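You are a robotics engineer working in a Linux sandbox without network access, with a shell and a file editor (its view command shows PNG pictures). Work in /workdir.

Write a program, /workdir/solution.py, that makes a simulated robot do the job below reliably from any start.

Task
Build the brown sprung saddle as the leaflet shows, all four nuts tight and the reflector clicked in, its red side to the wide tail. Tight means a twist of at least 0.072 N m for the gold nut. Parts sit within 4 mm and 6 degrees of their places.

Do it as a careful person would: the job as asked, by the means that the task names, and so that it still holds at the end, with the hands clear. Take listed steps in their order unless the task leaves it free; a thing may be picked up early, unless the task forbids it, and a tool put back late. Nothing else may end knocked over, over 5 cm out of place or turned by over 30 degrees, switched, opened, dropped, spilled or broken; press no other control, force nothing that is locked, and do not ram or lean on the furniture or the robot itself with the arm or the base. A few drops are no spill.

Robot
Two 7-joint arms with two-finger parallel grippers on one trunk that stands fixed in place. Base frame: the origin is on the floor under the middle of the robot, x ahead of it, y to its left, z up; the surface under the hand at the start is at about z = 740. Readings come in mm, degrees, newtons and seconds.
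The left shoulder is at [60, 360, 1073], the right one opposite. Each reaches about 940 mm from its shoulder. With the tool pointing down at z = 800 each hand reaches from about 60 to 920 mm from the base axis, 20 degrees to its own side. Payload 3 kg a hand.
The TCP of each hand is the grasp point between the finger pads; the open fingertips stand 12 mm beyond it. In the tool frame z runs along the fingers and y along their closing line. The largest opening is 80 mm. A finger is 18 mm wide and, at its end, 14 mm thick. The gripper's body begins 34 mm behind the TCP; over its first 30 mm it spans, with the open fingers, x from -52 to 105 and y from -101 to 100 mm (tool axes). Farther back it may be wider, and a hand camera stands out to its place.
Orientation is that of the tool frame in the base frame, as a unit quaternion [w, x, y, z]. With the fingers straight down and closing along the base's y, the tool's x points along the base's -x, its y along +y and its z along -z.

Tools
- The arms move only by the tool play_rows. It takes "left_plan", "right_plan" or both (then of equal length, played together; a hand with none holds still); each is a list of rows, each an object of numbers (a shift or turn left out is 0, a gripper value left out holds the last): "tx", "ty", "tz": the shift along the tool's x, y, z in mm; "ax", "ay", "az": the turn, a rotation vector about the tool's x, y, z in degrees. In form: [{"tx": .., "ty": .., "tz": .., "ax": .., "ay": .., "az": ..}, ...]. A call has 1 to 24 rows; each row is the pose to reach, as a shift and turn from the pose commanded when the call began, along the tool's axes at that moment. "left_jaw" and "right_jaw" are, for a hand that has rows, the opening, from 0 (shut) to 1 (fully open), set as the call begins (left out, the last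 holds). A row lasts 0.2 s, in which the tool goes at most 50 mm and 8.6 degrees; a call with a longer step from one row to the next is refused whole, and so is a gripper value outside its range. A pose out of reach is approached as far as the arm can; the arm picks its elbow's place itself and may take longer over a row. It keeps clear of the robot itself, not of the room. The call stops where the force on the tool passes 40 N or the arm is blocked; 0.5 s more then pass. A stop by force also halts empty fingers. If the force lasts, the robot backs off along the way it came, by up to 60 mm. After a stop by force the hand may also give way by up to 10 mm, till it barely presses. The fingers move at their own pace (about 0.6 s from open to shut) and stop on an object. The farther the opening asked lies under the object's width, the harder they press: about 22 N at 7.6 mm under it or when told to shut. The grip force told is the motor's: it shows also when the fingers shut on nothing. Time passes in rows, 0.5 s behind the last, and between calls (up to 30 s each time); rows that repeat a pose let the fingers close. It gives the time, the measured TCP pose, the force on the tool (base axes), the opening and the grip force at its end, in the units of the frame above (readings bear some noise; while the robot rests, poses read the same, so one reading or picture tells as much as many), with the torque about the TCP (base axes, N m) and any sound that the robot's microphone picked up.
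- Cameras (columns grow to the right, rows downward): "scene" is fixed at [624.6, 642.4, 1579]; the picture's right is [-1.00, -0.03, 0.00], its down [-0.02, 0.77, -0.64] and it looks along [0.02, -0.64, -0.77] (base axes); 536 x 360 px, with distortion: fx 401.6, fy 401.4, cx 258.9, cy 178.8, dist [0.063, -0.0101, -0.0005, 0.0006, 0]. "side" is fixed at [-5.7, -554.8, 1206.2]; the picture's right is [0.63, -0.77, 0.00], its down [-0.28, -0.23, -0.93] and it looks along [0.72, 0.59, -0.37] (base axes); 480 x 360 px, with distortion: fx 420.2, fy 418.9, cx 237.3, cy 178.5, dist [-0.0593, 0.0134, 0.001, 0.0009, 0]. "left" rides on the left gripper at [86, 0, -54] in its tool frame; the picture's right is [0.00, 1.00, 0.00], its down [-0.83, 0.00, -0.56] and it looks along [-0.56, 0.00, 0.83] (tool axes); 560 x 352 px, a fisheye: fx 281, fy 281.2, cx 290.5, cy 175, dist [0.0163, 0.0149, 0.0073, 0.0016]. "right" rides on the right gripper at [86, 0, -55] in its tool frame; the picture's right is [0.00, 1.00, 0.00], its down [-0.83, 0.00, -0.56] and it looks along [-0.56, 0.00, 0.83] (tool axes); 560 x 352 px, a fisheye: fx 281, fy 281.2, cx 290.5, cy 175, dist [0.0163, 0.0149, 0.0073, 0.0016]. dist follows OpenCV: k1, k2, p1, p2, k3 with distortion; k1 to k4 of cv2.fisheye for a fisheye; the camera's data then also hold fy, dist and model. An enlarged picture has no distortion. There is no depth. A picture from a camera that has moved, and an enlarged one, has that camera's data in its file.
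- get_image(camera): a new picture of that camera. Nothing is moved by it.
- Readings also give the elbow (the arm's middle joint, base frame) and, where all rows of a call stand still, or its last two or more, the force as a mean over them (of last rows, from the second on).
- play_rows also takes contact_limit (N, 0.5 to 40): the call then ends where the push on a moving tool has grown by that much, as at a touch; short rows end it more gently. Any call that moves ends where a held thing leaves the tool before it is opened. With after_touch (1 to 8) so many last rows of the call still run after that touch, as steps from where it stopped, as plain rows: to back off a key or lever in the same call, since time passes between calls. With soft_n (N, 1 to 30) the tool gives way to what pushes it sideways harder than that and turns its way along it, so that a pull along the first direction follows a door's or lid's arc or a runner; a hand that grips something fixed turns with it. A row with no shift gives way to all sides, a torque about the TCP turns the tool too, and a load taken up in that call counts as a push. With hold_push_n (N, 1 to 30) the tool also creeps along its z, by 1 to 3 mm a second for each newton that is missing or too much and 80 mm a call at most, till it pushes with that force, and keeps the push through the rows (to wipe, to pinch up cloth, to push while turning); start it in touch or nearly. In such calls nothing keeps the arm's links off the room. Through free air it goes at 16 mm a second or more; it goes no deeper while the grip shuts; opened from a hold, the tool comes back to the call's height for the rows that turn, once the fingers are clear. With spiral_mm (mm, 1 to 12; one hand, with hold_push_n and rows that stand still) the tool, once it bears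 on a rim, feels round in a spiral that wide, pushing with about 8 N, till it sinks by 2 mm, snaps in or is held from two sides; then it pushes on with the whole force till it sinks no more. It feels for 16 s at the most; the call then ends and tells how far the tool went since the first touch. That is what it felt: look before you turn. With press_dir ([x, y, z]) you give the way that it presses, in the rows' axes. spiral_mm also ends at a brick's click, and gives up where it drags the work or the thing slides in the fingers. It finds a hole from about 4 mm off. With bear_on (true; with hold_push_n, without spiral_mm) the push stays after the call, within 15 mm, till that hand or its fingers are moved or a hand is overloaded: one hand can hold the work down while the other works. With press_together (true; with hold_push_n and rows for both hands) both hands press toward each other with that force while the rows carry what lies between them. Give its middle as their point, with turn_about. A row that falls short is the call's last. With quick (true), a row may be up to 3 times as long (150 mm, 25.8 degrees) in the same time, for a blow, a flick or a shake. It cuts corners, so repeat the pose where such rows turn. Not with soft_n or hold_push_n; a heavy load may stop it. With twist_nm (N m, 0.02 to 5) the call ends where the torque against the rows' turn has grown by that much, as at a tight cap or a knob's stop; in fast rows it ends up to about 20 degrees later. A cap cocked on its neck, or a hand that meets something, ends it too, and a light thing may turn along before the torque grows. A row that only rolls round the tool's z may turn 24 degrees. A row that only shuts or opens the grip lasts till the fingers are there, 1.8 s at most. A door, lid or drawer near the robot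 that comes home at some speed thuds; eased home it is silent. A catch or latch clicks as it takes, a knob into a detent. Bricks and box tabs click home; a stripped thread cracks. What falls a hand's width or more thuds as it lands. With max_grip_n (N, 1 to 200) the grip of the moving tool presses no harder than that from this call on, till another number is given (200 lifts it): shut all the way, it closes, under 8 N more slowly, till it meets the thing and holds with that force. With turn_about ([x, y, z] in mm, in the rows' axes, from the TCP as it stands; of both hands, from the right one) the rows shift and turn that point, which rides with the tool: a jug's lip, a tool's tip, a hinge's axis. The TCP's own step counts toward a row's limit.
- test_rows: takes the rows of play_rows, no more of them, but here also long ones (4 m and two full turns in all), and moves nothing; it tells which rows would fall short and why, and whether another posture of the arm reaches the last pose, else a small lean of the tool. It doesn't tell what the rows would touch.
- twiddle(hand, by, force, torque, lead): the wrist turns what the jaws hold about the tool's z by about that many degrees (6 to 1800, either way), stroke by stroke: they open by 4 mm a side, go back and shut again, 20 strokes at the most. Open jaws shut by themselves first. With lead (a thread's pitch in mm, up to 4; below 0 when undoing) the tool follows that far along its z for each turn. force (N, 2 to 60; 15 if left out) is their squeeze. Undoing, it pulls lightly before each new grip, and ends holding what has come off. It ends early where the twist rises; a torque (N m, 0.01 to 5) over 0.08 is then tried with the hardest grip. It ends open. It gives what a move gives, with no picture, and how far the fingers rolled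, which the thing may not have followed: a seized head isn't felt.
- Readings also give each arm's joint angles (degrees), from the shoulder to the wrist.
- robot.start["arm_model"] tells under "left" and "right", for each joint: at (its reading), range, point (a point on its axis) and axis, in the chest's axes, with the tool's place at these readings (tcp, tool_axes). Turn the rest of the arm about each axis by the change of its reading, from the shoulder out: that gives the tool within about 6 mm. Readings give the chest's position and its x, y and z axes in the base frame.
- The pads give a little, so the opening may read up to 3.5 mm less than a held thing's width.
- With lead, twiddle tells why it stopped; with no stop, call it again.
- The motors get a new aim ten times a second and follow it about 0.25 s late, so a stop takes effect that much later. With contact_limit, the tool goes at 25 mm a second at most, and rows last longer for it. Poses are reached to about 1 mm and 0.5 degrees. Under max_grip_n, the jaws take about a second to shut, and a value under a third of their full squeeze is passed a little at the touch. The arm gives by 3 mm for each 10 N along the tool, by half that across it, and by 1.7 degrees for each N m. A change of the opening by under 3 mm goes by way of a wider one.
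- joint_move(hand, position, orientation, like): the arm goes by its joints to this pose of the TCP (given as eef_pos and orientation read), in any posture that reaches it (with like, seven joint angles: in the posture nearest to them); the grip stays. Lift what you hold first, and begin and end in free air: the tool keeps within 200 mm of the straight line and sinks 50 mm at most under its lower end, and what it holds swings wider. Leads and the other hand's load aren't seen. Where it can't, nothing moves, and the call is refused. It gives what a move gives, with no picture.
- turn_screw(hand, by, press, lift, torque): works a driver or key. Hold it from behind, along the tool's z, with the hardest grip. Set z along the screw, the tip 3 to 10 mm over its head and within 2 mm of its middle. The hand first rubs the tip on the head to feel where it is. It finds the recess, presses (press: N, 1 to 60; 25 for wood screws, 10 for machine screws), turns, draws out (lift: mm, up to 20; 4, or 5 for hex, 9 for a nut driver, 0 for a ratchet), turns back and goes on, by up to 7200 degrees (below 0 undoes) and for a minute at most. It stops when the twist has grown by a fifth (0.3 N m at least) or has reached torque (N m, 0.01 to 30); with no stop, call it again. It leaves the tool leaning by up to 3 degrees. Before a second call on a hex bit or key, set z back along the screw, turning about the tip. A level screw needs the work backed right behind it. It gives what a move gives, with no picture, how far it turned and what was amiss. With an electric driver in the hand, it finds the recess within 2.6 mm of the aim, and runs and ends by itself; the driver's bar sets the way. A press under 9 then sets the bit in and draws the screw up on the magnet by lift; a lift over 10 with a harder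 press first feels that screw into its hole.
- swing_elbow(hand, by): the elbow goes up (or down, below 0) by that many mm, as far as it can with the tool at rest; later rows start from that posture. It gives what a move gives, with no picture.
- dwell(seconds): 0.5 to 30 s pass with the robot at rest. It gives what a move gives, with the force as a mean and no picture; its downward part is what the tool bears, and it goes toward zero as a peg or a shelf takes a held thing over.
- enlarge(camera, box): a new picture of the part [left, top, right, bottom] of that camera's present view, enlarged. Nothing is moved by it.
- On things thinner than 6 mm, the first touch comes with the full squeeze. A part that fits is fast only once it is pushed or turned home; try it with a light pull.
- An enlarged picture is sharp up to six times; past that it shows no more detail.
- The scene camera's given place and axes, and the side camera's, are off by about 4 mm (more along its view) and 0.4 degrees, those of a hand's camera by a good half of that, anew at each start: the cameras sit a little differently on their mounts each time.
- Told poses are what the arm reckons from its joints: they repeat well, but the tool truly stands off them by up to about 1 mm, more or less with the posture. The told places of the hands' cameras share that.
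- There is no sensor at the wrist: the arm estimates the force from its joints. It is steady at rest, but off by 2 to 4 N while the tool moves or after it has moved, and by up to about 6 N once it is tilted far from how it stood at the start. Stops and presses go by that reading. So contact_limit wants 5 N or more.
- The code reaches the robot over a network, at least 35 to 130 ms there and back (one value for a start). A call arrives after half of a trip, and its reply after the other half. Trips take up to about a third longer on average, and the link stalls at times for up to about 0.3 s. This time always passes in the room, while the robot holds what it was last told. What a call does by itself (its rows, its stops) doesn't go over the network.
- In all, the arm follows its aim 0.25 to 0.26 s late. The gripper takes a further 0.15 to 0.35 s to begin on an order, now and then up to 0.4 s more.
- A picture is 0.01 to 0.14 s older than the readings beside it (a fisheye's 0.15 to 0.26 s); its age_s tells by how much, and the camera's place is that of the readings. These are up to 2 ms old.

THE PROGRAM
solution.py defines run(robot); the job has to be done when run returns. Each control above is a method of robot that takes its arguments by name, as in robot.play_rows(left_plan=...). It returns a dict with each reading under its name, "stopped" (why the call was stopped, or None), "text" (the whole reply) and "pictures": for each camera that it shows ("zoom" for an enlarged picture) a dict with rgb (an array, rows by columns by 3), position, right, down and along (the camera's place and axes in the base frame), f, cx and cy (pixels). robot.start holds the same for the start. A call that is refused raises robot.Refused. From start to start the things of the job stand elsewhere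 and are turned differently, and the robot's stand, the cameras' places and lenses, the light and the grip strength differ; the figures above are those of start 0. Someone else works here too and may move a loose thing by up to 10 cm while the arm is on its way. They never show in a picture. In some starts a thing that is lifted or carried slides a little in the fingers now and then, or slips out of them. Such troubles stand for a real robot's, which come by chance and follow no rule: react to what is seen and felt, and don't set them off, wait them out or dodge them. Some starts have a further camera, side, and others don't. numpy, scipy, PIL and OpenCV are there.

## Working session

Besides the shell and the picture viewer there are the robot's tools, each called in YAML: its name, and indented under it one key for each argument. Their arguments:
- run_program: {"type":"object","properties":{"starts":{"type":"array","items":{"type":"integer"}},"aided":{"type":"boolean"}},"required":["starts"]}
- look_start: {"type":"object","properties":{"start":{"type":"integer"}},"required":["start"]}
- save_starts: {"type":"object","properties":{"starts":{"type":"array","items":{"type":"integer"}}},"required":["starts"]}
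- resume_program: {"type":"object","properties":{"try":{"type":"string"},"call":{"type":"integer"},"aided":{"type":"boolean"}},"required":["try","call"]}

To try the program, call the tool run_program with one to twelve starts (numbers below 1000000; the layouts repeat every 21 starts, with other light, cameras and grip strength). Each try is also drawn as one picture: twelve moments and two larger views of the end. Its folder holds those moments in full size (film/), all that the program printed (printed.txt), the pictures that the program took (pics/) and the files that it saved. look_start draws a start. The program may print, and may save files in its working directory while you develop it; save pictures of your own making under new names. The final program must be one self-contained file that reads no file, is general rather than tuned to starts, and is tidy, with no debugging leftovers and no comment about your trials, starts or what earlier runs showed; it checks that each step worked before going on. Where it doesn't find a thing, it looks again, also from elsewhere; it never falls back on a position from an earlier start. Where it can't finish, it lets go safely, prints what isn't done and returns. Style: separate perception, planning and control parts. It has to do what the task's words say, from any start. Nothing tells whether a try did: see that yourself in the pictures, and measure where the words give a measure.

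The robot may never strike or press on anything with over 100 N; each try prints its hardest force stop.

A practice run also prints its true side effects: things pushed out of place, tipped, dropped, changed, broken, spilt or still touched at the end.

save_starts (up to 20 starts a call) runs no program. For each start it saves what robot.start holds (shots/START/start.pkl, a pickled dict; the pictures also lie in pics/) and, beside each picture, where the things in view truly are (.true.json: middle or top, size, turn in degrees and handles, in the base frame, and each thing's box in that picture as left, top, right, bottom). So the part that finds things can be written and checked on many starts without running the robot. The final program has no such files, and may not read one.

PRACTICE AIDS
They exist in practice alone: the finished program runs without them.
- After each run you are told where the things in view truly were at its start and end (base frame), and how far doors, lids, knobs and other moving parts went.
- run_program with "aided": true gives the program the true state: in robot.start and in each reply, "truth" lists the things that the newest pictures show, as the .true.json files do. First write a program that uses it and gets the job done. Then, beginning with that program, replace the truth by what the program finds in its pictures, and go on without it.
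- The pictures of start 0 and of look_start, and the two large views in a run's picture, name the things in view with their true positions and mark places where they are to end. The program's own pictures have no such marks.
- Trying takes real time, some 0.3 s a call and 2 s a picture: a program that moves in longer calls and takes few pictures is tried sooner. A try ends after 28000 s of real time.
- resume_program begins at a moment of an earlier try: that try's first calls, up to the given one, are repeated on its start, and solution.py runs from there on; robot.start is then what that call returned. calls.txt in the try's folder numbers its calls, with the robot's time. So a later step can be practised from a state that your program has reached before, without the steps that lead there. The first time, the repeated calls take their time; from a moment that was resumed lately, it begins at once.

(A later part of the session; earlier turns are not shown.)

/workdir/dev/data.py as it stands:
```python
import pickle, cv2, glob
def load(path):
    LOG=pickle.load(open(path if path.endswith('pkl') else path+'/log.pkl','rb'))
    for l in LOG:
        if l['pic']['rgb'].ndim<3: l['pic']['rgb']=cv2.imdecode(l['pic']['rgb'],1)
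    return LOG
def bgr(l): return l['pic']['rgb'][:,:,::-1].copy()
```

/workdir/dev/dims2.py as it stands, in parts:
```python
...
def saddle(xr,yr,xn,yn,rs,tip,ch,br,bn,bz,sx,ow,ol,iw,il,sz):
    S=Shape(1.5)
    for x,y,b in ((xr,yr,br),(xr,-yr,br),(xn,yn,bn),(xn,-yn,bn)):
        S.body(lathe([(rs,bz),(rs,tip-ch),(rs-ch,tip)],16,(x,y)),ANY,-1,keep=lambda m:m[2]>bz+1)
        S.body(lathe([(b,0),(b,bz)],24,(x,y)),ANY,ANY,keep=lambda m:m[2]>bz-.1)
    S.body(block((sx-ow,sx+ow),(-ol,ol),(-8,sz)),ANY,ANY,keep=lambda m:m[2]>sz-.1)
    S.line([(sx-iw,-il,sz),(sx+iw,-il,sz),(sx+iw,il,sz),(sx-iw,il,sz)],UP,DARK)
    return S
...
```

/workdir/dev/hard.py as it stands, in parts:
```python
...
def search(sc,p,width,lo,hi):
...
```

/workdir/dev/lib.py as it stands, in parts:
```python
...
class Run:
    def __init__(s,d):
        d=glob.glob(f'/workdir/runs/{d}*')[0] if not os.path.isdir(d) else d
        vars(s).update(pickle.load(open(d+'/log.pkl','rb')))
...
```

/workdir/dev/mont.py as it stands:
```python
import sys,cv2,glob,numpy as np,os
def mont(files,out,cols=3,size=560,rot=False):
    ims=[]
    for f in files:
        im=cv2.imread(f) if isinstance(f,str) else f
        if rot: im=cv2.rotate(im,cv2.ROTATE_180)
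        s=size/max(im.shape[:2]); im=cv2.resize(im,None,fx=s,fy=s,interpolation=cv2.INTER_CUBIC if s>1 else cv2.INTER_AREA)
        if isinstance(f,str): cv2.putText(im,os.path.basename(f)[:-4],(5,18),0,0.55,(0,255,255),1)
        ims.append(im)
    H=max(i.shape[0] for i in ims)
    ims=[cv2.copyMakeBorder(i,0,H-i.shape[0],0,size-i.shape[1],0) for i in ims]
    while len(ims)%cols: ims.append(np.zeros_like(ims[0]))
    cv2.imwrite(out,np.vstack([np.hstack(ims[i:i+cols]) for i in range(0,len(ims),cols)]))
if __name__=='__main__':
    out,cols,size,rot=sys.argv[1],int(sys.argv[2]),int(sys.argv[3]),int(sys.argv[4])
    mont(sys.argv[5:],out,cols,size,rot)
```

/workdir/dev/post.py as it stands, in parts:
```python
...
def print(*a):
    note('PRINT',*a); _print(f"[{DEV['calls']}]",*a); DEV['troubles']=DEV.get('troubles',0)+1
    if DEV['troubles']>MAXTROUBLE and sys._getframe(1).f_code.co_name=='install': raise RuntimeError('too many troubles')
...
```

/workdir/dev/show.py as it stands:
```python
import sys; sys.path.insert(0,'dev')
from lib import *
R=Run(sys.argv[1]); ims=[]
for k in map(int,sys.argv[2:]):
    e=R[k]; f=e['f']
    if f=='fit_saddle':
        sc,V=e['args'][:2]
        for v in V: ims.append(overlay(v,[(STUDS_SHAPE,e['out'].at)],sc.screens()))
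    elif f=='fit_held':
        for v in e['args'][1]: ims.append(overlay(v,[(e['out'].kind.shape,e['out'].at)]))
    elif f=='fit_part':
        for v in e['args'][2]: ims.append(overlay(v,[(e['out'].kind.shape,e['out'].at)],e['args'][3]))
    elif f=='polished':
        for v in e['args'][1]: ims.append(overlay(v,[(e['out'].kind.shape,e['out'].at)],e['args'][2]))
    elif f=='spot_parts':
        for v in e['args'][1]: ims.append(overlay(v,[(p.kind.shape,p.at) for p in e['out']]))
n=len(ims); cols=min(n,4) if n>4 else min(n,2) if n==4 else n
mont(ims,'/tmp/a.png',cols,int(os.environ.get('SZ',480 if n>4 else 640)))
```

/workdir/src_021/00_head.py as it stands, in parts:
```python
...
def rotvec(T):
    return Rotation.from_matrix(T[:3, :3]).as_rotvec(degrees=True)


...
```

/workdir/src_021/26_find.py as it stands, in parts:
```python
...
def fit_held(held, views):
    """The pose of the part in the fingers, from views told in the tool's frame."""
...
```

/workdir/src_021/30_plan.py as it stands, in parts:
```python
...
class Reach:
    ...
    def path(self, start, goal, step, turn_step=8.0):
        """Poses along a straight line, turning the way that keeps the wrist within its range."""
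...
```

View /tmp/a.png

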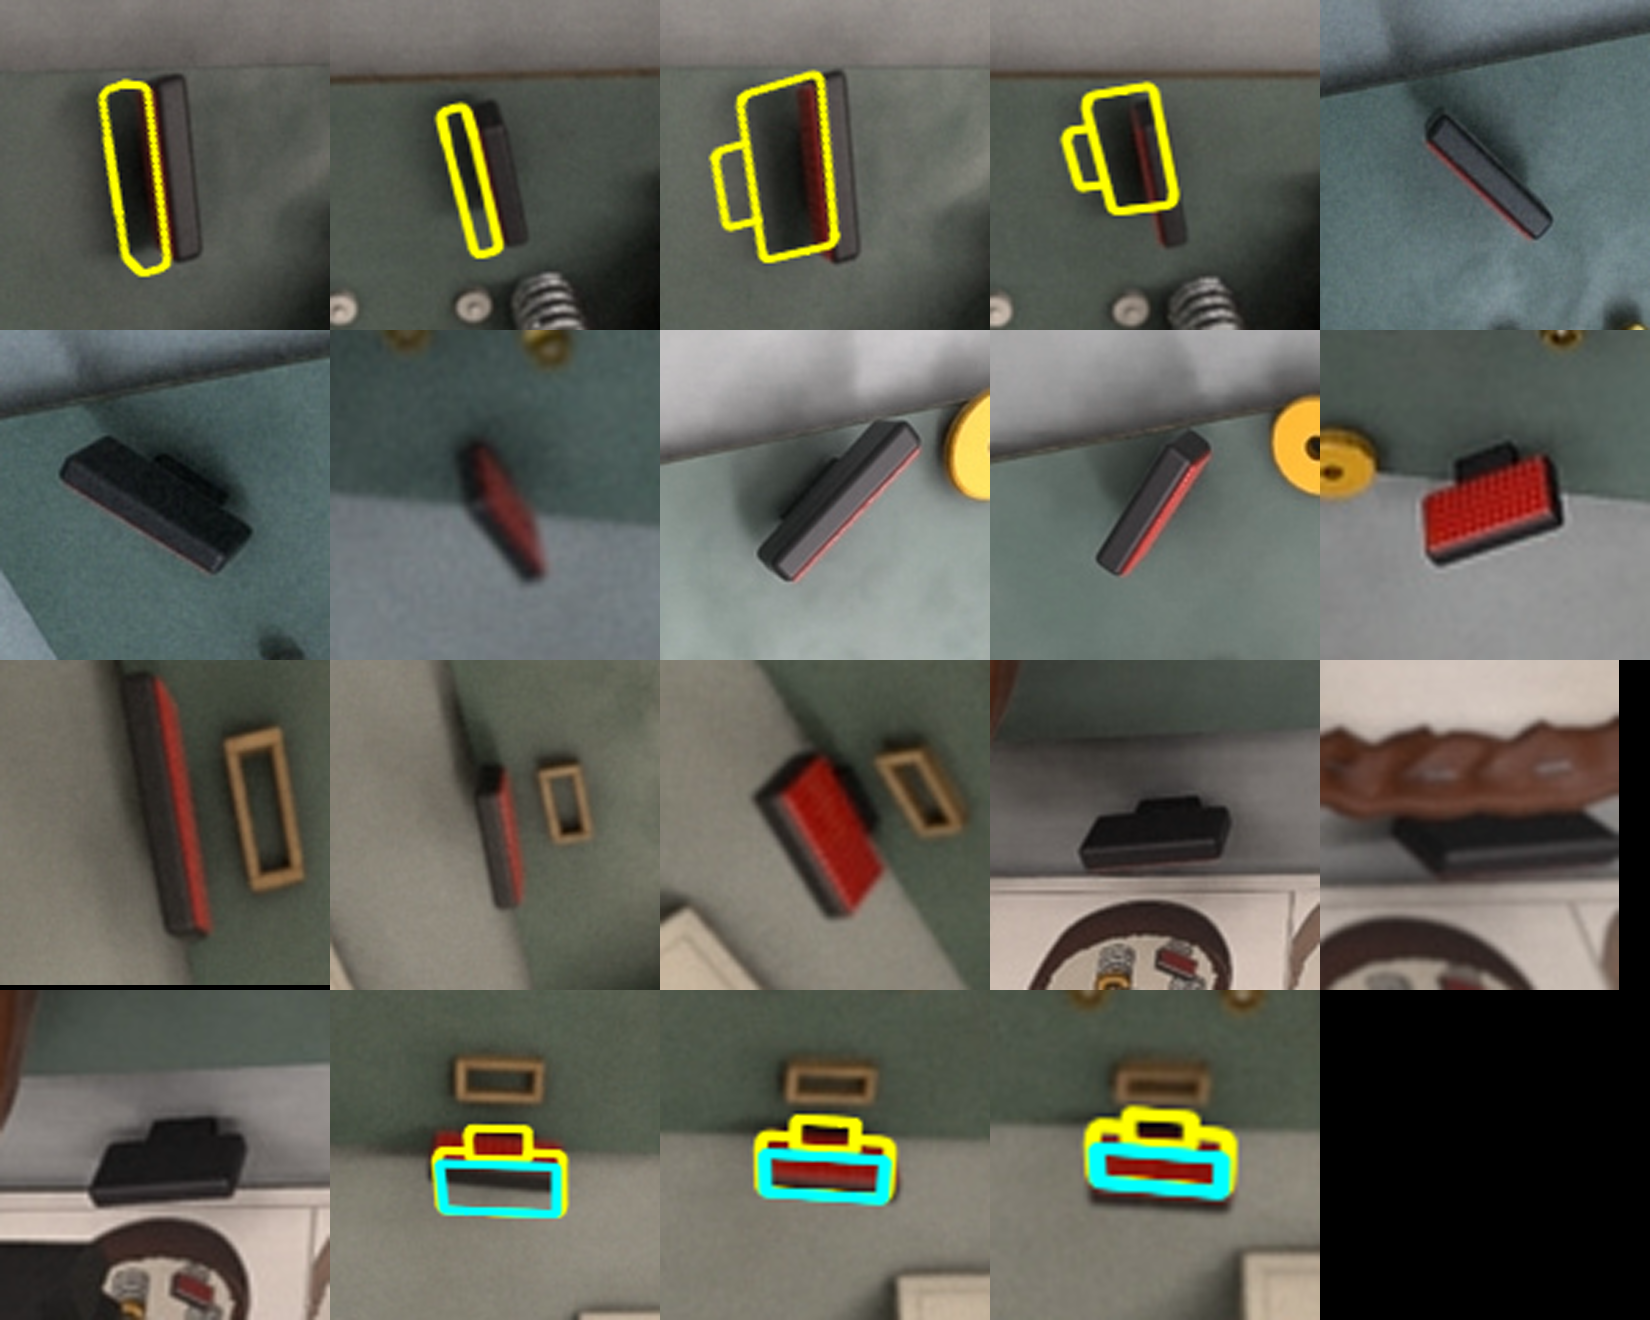

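```bash
cd /workdir; python3 - <<'E'
s=open('dev/lib.py').read()
s=s.replace("d=glob.glob(f'/workdir/runs/{d}*')[0] if not os.path.isdir(d) else d","d=f'/workdir/runs/{d}' if os.path.isdir(f'/workdir/runs/{d}') else glob.glob(f'/workdir/runs/{d}*')[0]")
open('dev/lib.py','w').write(s)
E
python3 dev/show.py 021_start1 213 214 220 234 && echo ok
```

```text
ok
```

View /tmp/a.png

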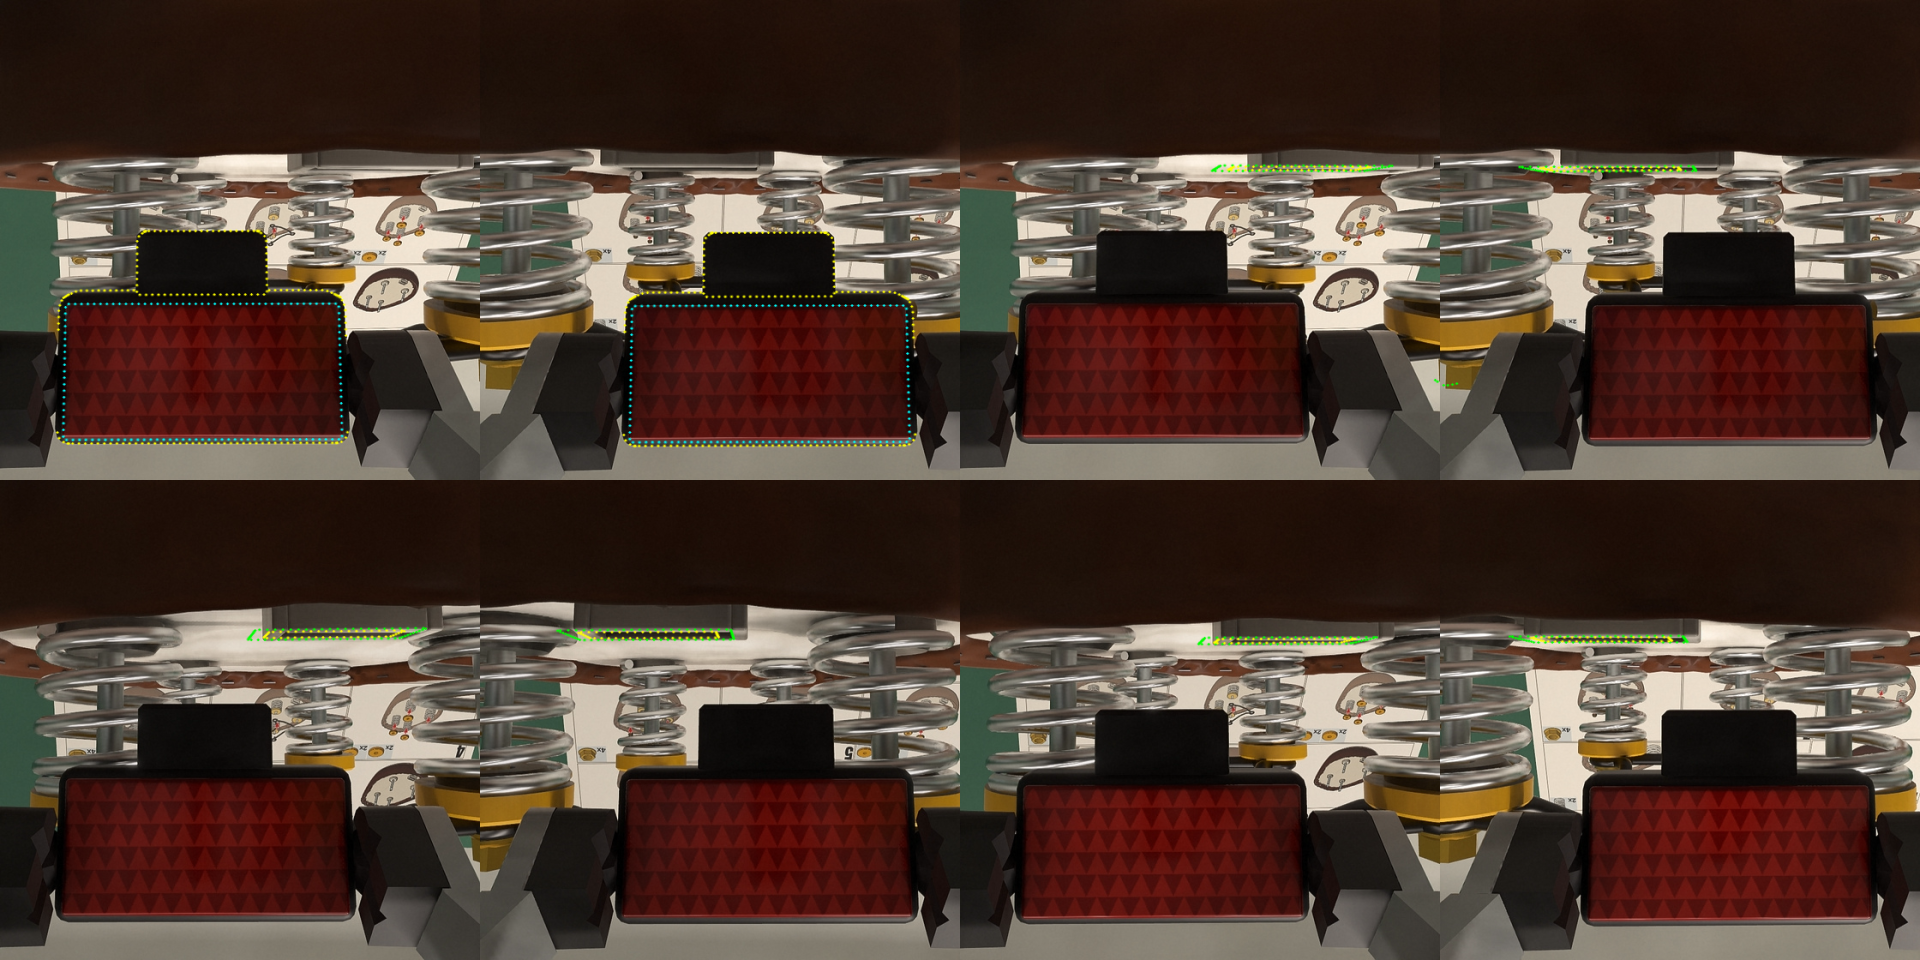

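```bash
cd /workdir; cat > /tmp/d4.py <<'E'
import sys; sys.path.insert(0,'dev')
from lib import *
R=Run('021_start1')
for k,m in enumerate(R.log):
    if m['f']=='fit_saddle':
        e=R[k]; t=[t for t in m['truth'] if t['name']=='brown saddle']; r=[t for t in m['truth'] if t['name']=='tail reflector']
        print(k,m['call'],e['args'][0].saddle[:3,3],e['out'].at[:3,3],rotvec(e['out'].at),'%.2f'%e['out'].support,len(e['out'].weights),t and (t[0]['centre'],t[0]['yaw']),r[0]['centre'] if r and k>200 else '')
for m in R.moves:
    if 816<=m[0]<=822: print(m[0],m[1],{k:v for k,v in m[3].items() if k.startswith('right') and ('pos' in k or 'joint' in k or 'ori' in k)} if m[1]!='look' else (m[3]['aim'][:3,3],m[3]['tool'][:3,3],m[3]['at'][:3,3]))
E
python3 /tmp/d4.py; grep -E "find_mount" runs/021_start1/dev.txt
```

```text
4 23 [638.81 -99.91 830.  ] [640.57 -99.03 829.88] [-0.01  0.05  0.19] 0.64 1330 ([640.0, -100.0, 825.0], -90.0) 
5 23 [638.81 -99.91 830.  ] [640.57 -99.03 829.88] [-0.01  0.05  0.19] 0.64 1330 ([640.0, -100.0, 825.0], -90.0) 
6 23 [638.81 -99.91 830.  ] [640.57 -99.03 829.88] [-0.01  0.05  0.19] 0.64 1330 ([640.0, -100.0, 825.0], -90.0) 
16 37 [640.57 -99.03 829.88] [640.55 -99.05 829.36] [-0.02  0.06  0.01] 0.49 422 ([640.0, -100.0, 825.0], -90.0) 
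18 41 [640.55 -99.05 829.36] [640.37 -98.99 829.97] [-0.02  0.07  0.21] 0.47 420 ([640.0, -100.0, 825.0], -90.0) 
20 45 [640.37 -98.99 829.97] [640.38 -98.94 829.72] [-0.02  0.08  0.12] 0.50 420 ([640.0, -100.0, 825.0], -90.0) 
29 65 [640.38 -98.94 829.72] [640.28 -98.92 829.88] [-0.03  0.08  0.18] 0.61 512 ([640.0, -100.0, 825.0], -90.0) 
39 85 [640.28 -98.92 829.88] [640.37 -98.97 829.9 ] [-0.04  0.08  0.15] 0.55 266 ([640.0, -100.0, 825.0], -90.0) 
48 105 [640.37 -98.97 829.9 ] [639.96 -99.07 830.34] [-0.04  0.08  0.02] 0.54 300 ([640.0, -100.0, 825.0], -90.0) 
58 126 [639.96 -99.07 830.34] [639.68 -99.63 829.86] [-0.04  0.07  0.29] 0.55 101 ([640.0, -100.0, 825.0], -90.0) 
67 146 [639.68 -99.63 829.86] [639.52 -99.33 829.91] [-0.04  0.07  0.24] 0.68 73 ([640.0, -100.0, 825.0], -90.0) 
77 167 [639.52 -99.33 829.91] [640.47 -99.18 830.11] [-0.04  0.07  0.19] 0.76 72 ([640.0, -100.0, 825.0], -90.0) 
92 200 [640.47 -99.18 830.11] [641.11 -98.16 830.11] [-0.04  0.07  0.35] 0.56 52 ([640.0, -100.0, 825.0], -90.0) 
107 229 [641.11 -98.16 830.11] [640.01 -99.95 829.1 ] [-0.04  0.07 -0.02] 0.67 315 ([640.0, -100.0, 825.0], -90.0) 
119 252 [640.01 -99.95 829.1 ] [640.05 -99.43 829.65] [-0.04  0.07 -0.08] 0.87 56 ([640.0, -100.0, 825.0], -90.0) 
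139 370 [639.59 -98.99 829.65] [639.61 -99.39 829.34] [-0.04  0.06 -0.31] 0.75 144 ([639.0, -100.0, 825.0], -90.0) 
156 464 [638.65 -99.92 829.34] [ 638.5  -100.3   830.18] [-0.04  0.06 -0.34] 0.80 56 ([638.0, -101.0, 825.0], -91.0) 
178 626 [ 640.23 -100.21  830.18] [ 639.35 -100.02  829.46] [-0.04  0.04 -0.57] 0.71 64 ([640.0, -100.0, 825.0], -91.0) 
214 819 [ 643.27 -101.73  829.46] [ 644.43 -100.14  832.35] [-0.04  0.07 -0.92] 0.54 230 ([644.0, -101.0, 825.0], -93.0) [537.0, -80.0, 873.0]
216 828 [ 644.43 -100.14  832.35] [644.37 -99.8  832.42] [-0.04  0.07 -0.99] 0.53 224 ([644.0, -101.0, 825.0], -93.0) [536.0, -78.0, 874.0]
218 837 [644.37 -99.8  832.42] [643.99 -98.56 832.28] [-0.04  0.07 -1.25] 0.54 224 ([644.0, -101.0, 825.0], -93.0) [535.0, -128.0, 875.0]
220 846 [643.99 -98.56 832.28] [644.52 -97.16 832.28] [-0.04  0.07 -1.56] 0.62 224 ([644.0, -101.0, 825.0], -92.0) [537.0, -76.0, 874.0]
232 872 [644.52 -97.16 832.28] [645.01 -97.   832.37] [-0.04  0.08 -1.6 ] 0.61 224 ([644.0, -101.0, 825.0], -92.0) [535.0, -124.0, 875.0]
234 881 [645.01 -97.   832.37] [645.14 -97.03 832.28] [-0.04  0.08 -1.58] 0.65 224 ([644.0, -101.0, 825.0], -92.0) [537.0, -74.0, 874.0]
236 890 [645.14 -97.03 832.28] [645.4  -97.17 832.37] [-0.04  0.08 -1.56] 0.64 224 ([644.0, -101.0, 825.0], -92.0) [537.0, -74.0, 874.0]
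238 899 [645.4  -97.17 832.37] [645.47 -97.03 832.36] [-0.04  0.08 -1.58] 0.64 224 ([644.0, -101.0, 825.0], -92.0) [537.0, -74.0, 874.0]
283 978 [645.47 -97.03 832.36] [641.75 -98.62 831.37] [-0.04  0.07 -1.57] 0.53 229 ([644.0, -101.0, 825.0], -92.0) [537.0, -119.0, 878.0]
285 987 [641.75 -98.62 831.37] [642.21 -99.14 830.82] [-0.03  0.07 -1.75] 0.60 224 ([644.0, -101.0, 825.0], -92.0) [535.0, -71.0, 878.0]
287 997 [642.21 -99.14 830.82] [645.   -99.08 831.03] [-0.03  0.07 -1.78] 0.32 224 ([637.0, -100.0, 825.0], -93.0) [529.0, -95.0, 850.0]
304 1032 [645.   -99.08 831.03] [647.74 -98.93 831.43] [-0.03  0.08 -1.92] 0.31 220 ([637.0, -100.0, 825.0], -93.0) [535.0, -121.0, 875.0]
306 1041 [647.74 -98.93 831.43] [647.83 -98.92 831.43] [-0.03  0.08 -2.01] 0.32 225 ([637.0, -100.0, 825.0], -93.0) [538.0, -121.0, 876.0]
308 1050 [647.83 -98.92 831.43] [647.74 -98.96 831.34] [-0.03  0.07 -2.05] 0.35 224 ([637.0, -100.0, 825.0], -93.0) [538.0, -121.0, 876.0]
310 1059 [647.74 -98.96 831.34] [647.96 -98.83 831.29] [-0.03  0.07 -2.11] 0.28 225 ([637.0, -100.0, 825.0], -93.0) [538.0, -121.0, 876.0]
816 play_rows {'right_eef_pos': [523.1, -125.8, 885.1], 'right_orientation': [0.435, 0.004, 0.9, -0.003], 'right_joint angles': [120.9, 74.9, -70.2, 137.5, 131.4, 18.4, -44.9], "right joints allow a turn about the tool's z of": [210.0, -180.0]}
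817 enlarge {}
817 look (array([ 523.3 , -125.51,  884.91]), array([ 524.  , -125.46,  885.39]), array([ 524.24, -125.27,  885.35]))
818 play_rows {'right_eef_pos': [523.4, -75.6, 885.4], 'right_orientation': [0.44, 0.006, 0.898, -0.002], 'right_joint angles': [118.9, 70.3, -67.0, 131.1, 125.0, 10.0, -39.8], "right joints allow a turn about the tool's z of": [210.0, -190.0]}
819 enlarge {}
819 look (array([523.8 , -75.52, 884.87]), array([524.05, -75.26, 885.48]), array([524.54, -75.07, 885.65]))
820 play_rows {'right_eef_pos': [522.9, -98.4, 885.2], 'right_orientation': [0.428, 0.01, 0.904, -0.004], 'right_joint angles': [119.1, 69.9, -68.2, 133.9, 125.7, 12.7, -41.4], "right joints allow a turn about the tool's z of": [210.0, -190.0]}
821 play_rows {'right_eef_pos': [523.0, -98.5, 872.8], 'right_orientation': [0.431, 0.011, 0.902, -0.003], 'right_joint angles': [118.9, 72.5, -67.1, 133.1, 128.4, 13.3, -41.5], "right joints allow a turn about the tool's z of": [210.0, -190.0]}
822 play_rows {'right_eef_pos': [522.8, -99.1, 872.2], 'right_orientation': [0.44, 0.008, 0.898, -0.006], 'right_joint angles': [119.4, 74.1, -67.1, 133.1, 129.8, 13.3, -41.9], "right joints allow a turn about the tool's z of": [210.0, -190.0]}
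[6 11s] #2 find_mount/calibrate 0s [ 0.9 -0.9 -4. ] sup 0.81
[14 20s] #3 find_mount/calibrate 0s [-0.3 -1.4  2.4] sup 0.91
```

```bash
cd /workdir; cat > /tmp/g1.py <<'E'
import re,glob,numpy as np
for f in sorted(glob.glob('runs/021_*/dev.txt')):
    out=[]
    for l in open(f):
        m=re.search(r'#(\d+) fit_held.*\] ([a-z ]+) \[.*tilt (\d+) sup ([\d.]+) err \[(.*)\] truetilt (\d+)',l)
        if m:
            e=np.array(m[5].split(),float); out.append((m[1],m[2],e,m[3],m[6],m[4]))
    print(f,len(out),'median',np.median([o[2] for o in out],0))
    for o in out:
        if np.linalg.norm(o[2])>2.6 and np.linalg.norm(o[2])<30 and not ('start1/' in f and int(o[0])>216): print('    ',*o)
E
python3 /tmp/g1.py
```

```text
runs/021_start1/dev.txt 29 median [1.  1.2 0.2]
     15 wide spring [0.5 0.4 4.1] 0 1 0.56
     28 wide spring [ 1.8  2.1 -0. ] 0 0 0.74
     91 small cap [0.1 2.8 1.1] 1 2 0.74
     213 reflector [0.5 4.8 2.5] 1 5 0.68
     215 reflector [1.1 4.5 2.5] 1 4 0.68
runs/021_start10/dev.txt 14 median [ 0.45 -0.7   0.15]
runs/021_start11/dev.txt 13 median [ 0.7 -0.6 -0.5]
runs/021_start15/dev.txt 14 median [0.8  0.05 0.05]
     24 wide spring [ 1.7 -0.3 -2.3] 1 1 0.64
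runs/021_start17/dev.txt 17 median [ 0.8 -0.8 -0.6]
     34 slim spring [ 0.4 -1.7 14.7] 1 1 0.40
     36 slim spring [ 1.3  0.6 10.8] 19 18 0.46
     38 slim spring [ 0.4 -1.4 10.9] 0 1 0.44
     40 slim spring [ 0.7 -0.7 10.7] 1 1 0.47
     42 slim spring [ 1.7 -0.8 10.5] 0 1 0.45
runs/021_start19/dev.txt 15 median [-0.5  0.4 -0.3]
runs/021_start2/dev.txt 20 median [-0.3 -0.2 -0.8]
     132 nut [1.8 0.1 2.2] 1 2 0.76
runs/021_start4/dev.txt 14 median [ 0.2  -1.2  -0.45]
     52 slim spring [-0.7 -1.5 -2.4] 4 4 0.62
     62 large cap [ 1.3 -1.6 -1.6] 1 1 0.76
     149 nut [-0.3 -2.2  1.5] 0 0 0.79
runs/021_start6/dev.txt 15 median [-0.4  0.3  0.3]
runs/021_start7/dev.txt 14 median [ 0.75  1.05 -0.7 ]
     15 wide spring [ 1.5  0.6 -2.3] 0 0 0.63
     69 large cap [ 2.   1.6 -0.6] 0 1 0.70
runs/021_start8/dev.txt 16 median [-0.3  -0.45 -0.15]
runs/021_start9/dev.txt 21 median [0.9 0.6 0.3]
     22 wide spring [ 2.2 -0.  -2.8] 2 0 0.56
     33 wide spring [ 1.6 -0.5  3. ] 0 1 0.50
     35 wide spring [ 1.8 -0.7  3. ] 1 0 0.53
     37 wide spring [ 1.6 -0.   2.4] 1 1 0.53
     105 small cap [1.9 1.9 0.3] 1 2 0.71
     107 small cap [1.7 2.2 0.3] 0 1 0.73
     109 small cap [2.  2.1 0.4] 0 1 0.74
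     111 small cap [1.8 2.2 0.4] 0 1 0.74
```

```bash
cd /workdir; awk '/#283 /{f=1} /#296 /{f=0} f' runs/021_start1/dev.txt | cut -c1-200 | grep -v plan_pick; python3 dev/show.py 021_start1 285 286 287
```

```text
[978 1772s] #283 fit_saddle/line_up 0s moved [-3.7 -1.6 -1. ] 0.0 sup 0.53 n 229 err [-2.2  2.4  1.4] yaw -1.6/-2.0
[980 1775s]     reply ["stopped in row 7 (left hand): the force on the tool changed by as much as was asked; the commanded pose now lies on the row's line, as far along as th"]  {'contact_limit': 18}
[980 1775s]    ease False short [ 0.7 -1.1 16.6] F [1.0, 1.3, 1.6] w 55.4
[981 1776s]     reply ["stopped in row 4 (left hand): the force on the tool changed by as much as was asked; the commanded pose now lies on the row's line, as far along as th"]  {'contact_limit': 24}
[981 1776s]    ease False short [ 0.5 -0.9 16.5] F [0.5, 0.5, 3.6] w 55.4
[982 1777s]    ease True short [-0.9  0.6 -0.4] F [1.1, 0.6, 0.0] w 55.4
[987 1782s] #284 fit_held/line_up 0s moved [ 0.1  0.  -0.1] axis [ 0.  -0.2  0. ] reflector [534.8 -70.8 877. ] tilt 0 sup 0.59 err [-0.2  0.2 -1. ] truetilt 3 dyaw 0
[987 1782s] #285 fit_saddle/line_up 0s moved [ 0.5 -0.5 -0.5] -0.2 sup 0.60 n 224 err [-1.8  1.9  0.8] yaw -1.8/-2.0
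[989 1786s]     reply ['heard: snap', "stopped in row 7 (left hand): the force on the tool changed by as much as was asked; the commanded pose now lies on the row's line, as far along as th"]  {'conta
[989 1786s]    ease False short [ 0.6  0.2 14. ] F [3.4, -0.5, -5.6] w 55.4
[993 1790s] #286 fit_part/confirm 0s reflector [534.3 -97.1 855.5] tilt 1 sup 0.20 err [ 5.3 -2.1  5.5] truetilt 0 dyaw -0 moved [-0.5 -1.5 -0.5]
[997 1795s] #287 fit_saddle/confirm 0s moved [2.8 0.1 0.2] -0.0 sup 0.32 n 224 err [8.  0.9 1. ] yaw -1.8/-3.0
[997 1795s] #288 fit_part/<genexpr> 0s reflector [533.6 -94.1 853.8] tilt 20 sup 0.34 err [4.6 0.9 3.8] truetilt 0 dyaw 0 moved [-1.2  1.5 -2.2]
[997 1795s] #289 fit_part/<genexpr> 0s reflector [531.8 -95.  861.3] tilt 16 sup 0.34 err [ 2.8 -0.  11.3] truetilt 0 dyaw 0 moved [-3.   0.6 -1.7]
[997 1795s] PRINT reflector: it does not sit on its seat
[1001 1803s] #291 fit_part/refit 0s reflector [534.8 -95.3 850.2] tilt 21 sup 0.17 err [ 5.8 -0.3  0.2] truetilt 0 dyaw 0 moved [ 1.2 -1.2 -3.6]
[1001 1803s] #292 spot_parts/inspect 5s 
[1018 1835s] #293 spot_parts/_chart 26s 
        reflector [536.3 -96.8 841.3] tilt 5 sup 0.60 err [ 7.3 -1.8 -8.7] truetilt 0 dyaw -1
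        reflector [ 510.4 -167.1  776.4] tilt 19 sup 0.26 err [-18.6 -72.1 -73.6] truetilt 0 dyaw -148
        reflector [ 762.6 -311.4  769.9] tilt 17 sup 0.30 err [ 233.6 -216.4  -80.1] truetilt 0 dyaw -178
        reflector [517.  -44.2 812.9] tilt 84 sup 0.27 err [-12.   50.8 -37.1] truetilt 0 dyaw 0
```

View /tmp/a.png

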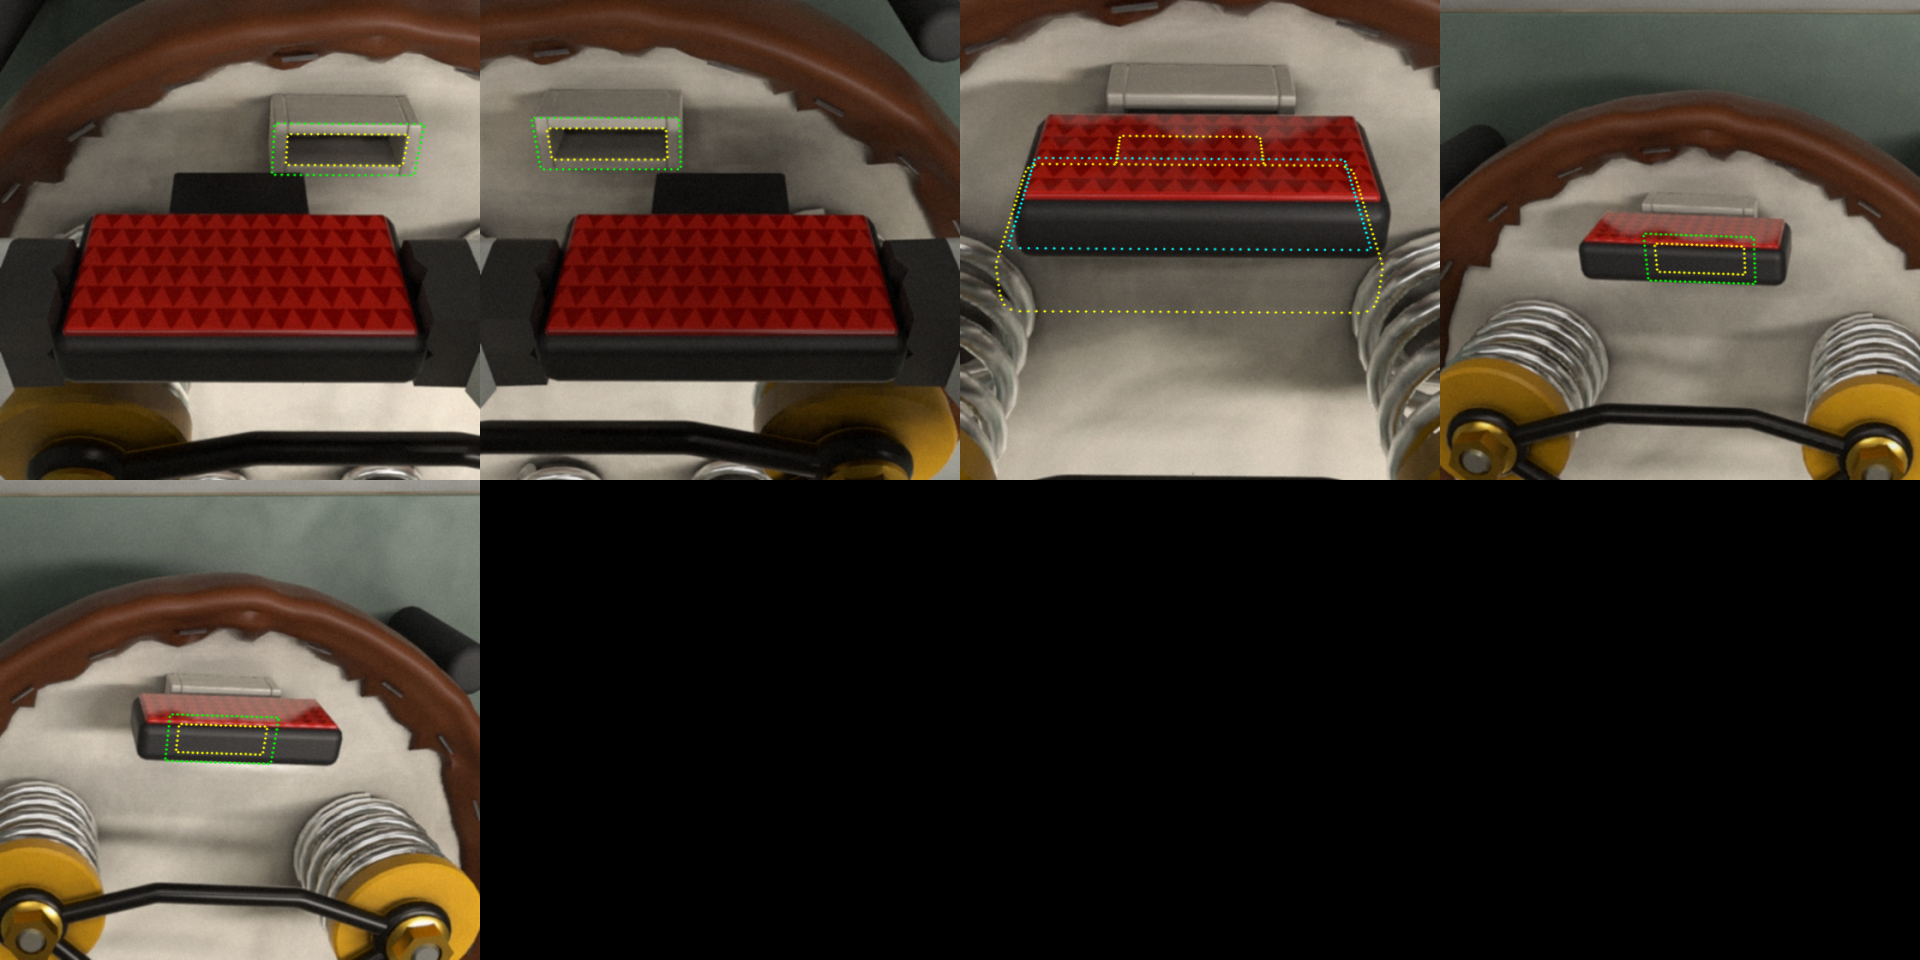

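```bash
cd /workdir && ls && wc -l src/*.py && ls runs | tail -20
```

```text
dev
pics
runs
shots
solution.py
src
src_016
src_021
start0
view
    81 src/00_head.py
   142 src/10_model.py
   288 src/12_things.py
   207 src/20_view.py
   117 src/24_scene.py
   226 src/26_find.py
   384 src/30_plan.py
   129 src/40_arm.py
   128 src/42_crew.py
   283 src/44_job.py
  1985 total
016_start5
016_start7
017_start10
017_start8
018_start10
019_start10
020_start2
020_start8
021_start1
021_start10
021_start11
021_start15
021_start17
021_start19
021_start2
021_start4
021_start6
021_start7
021_start8
021_start9
```

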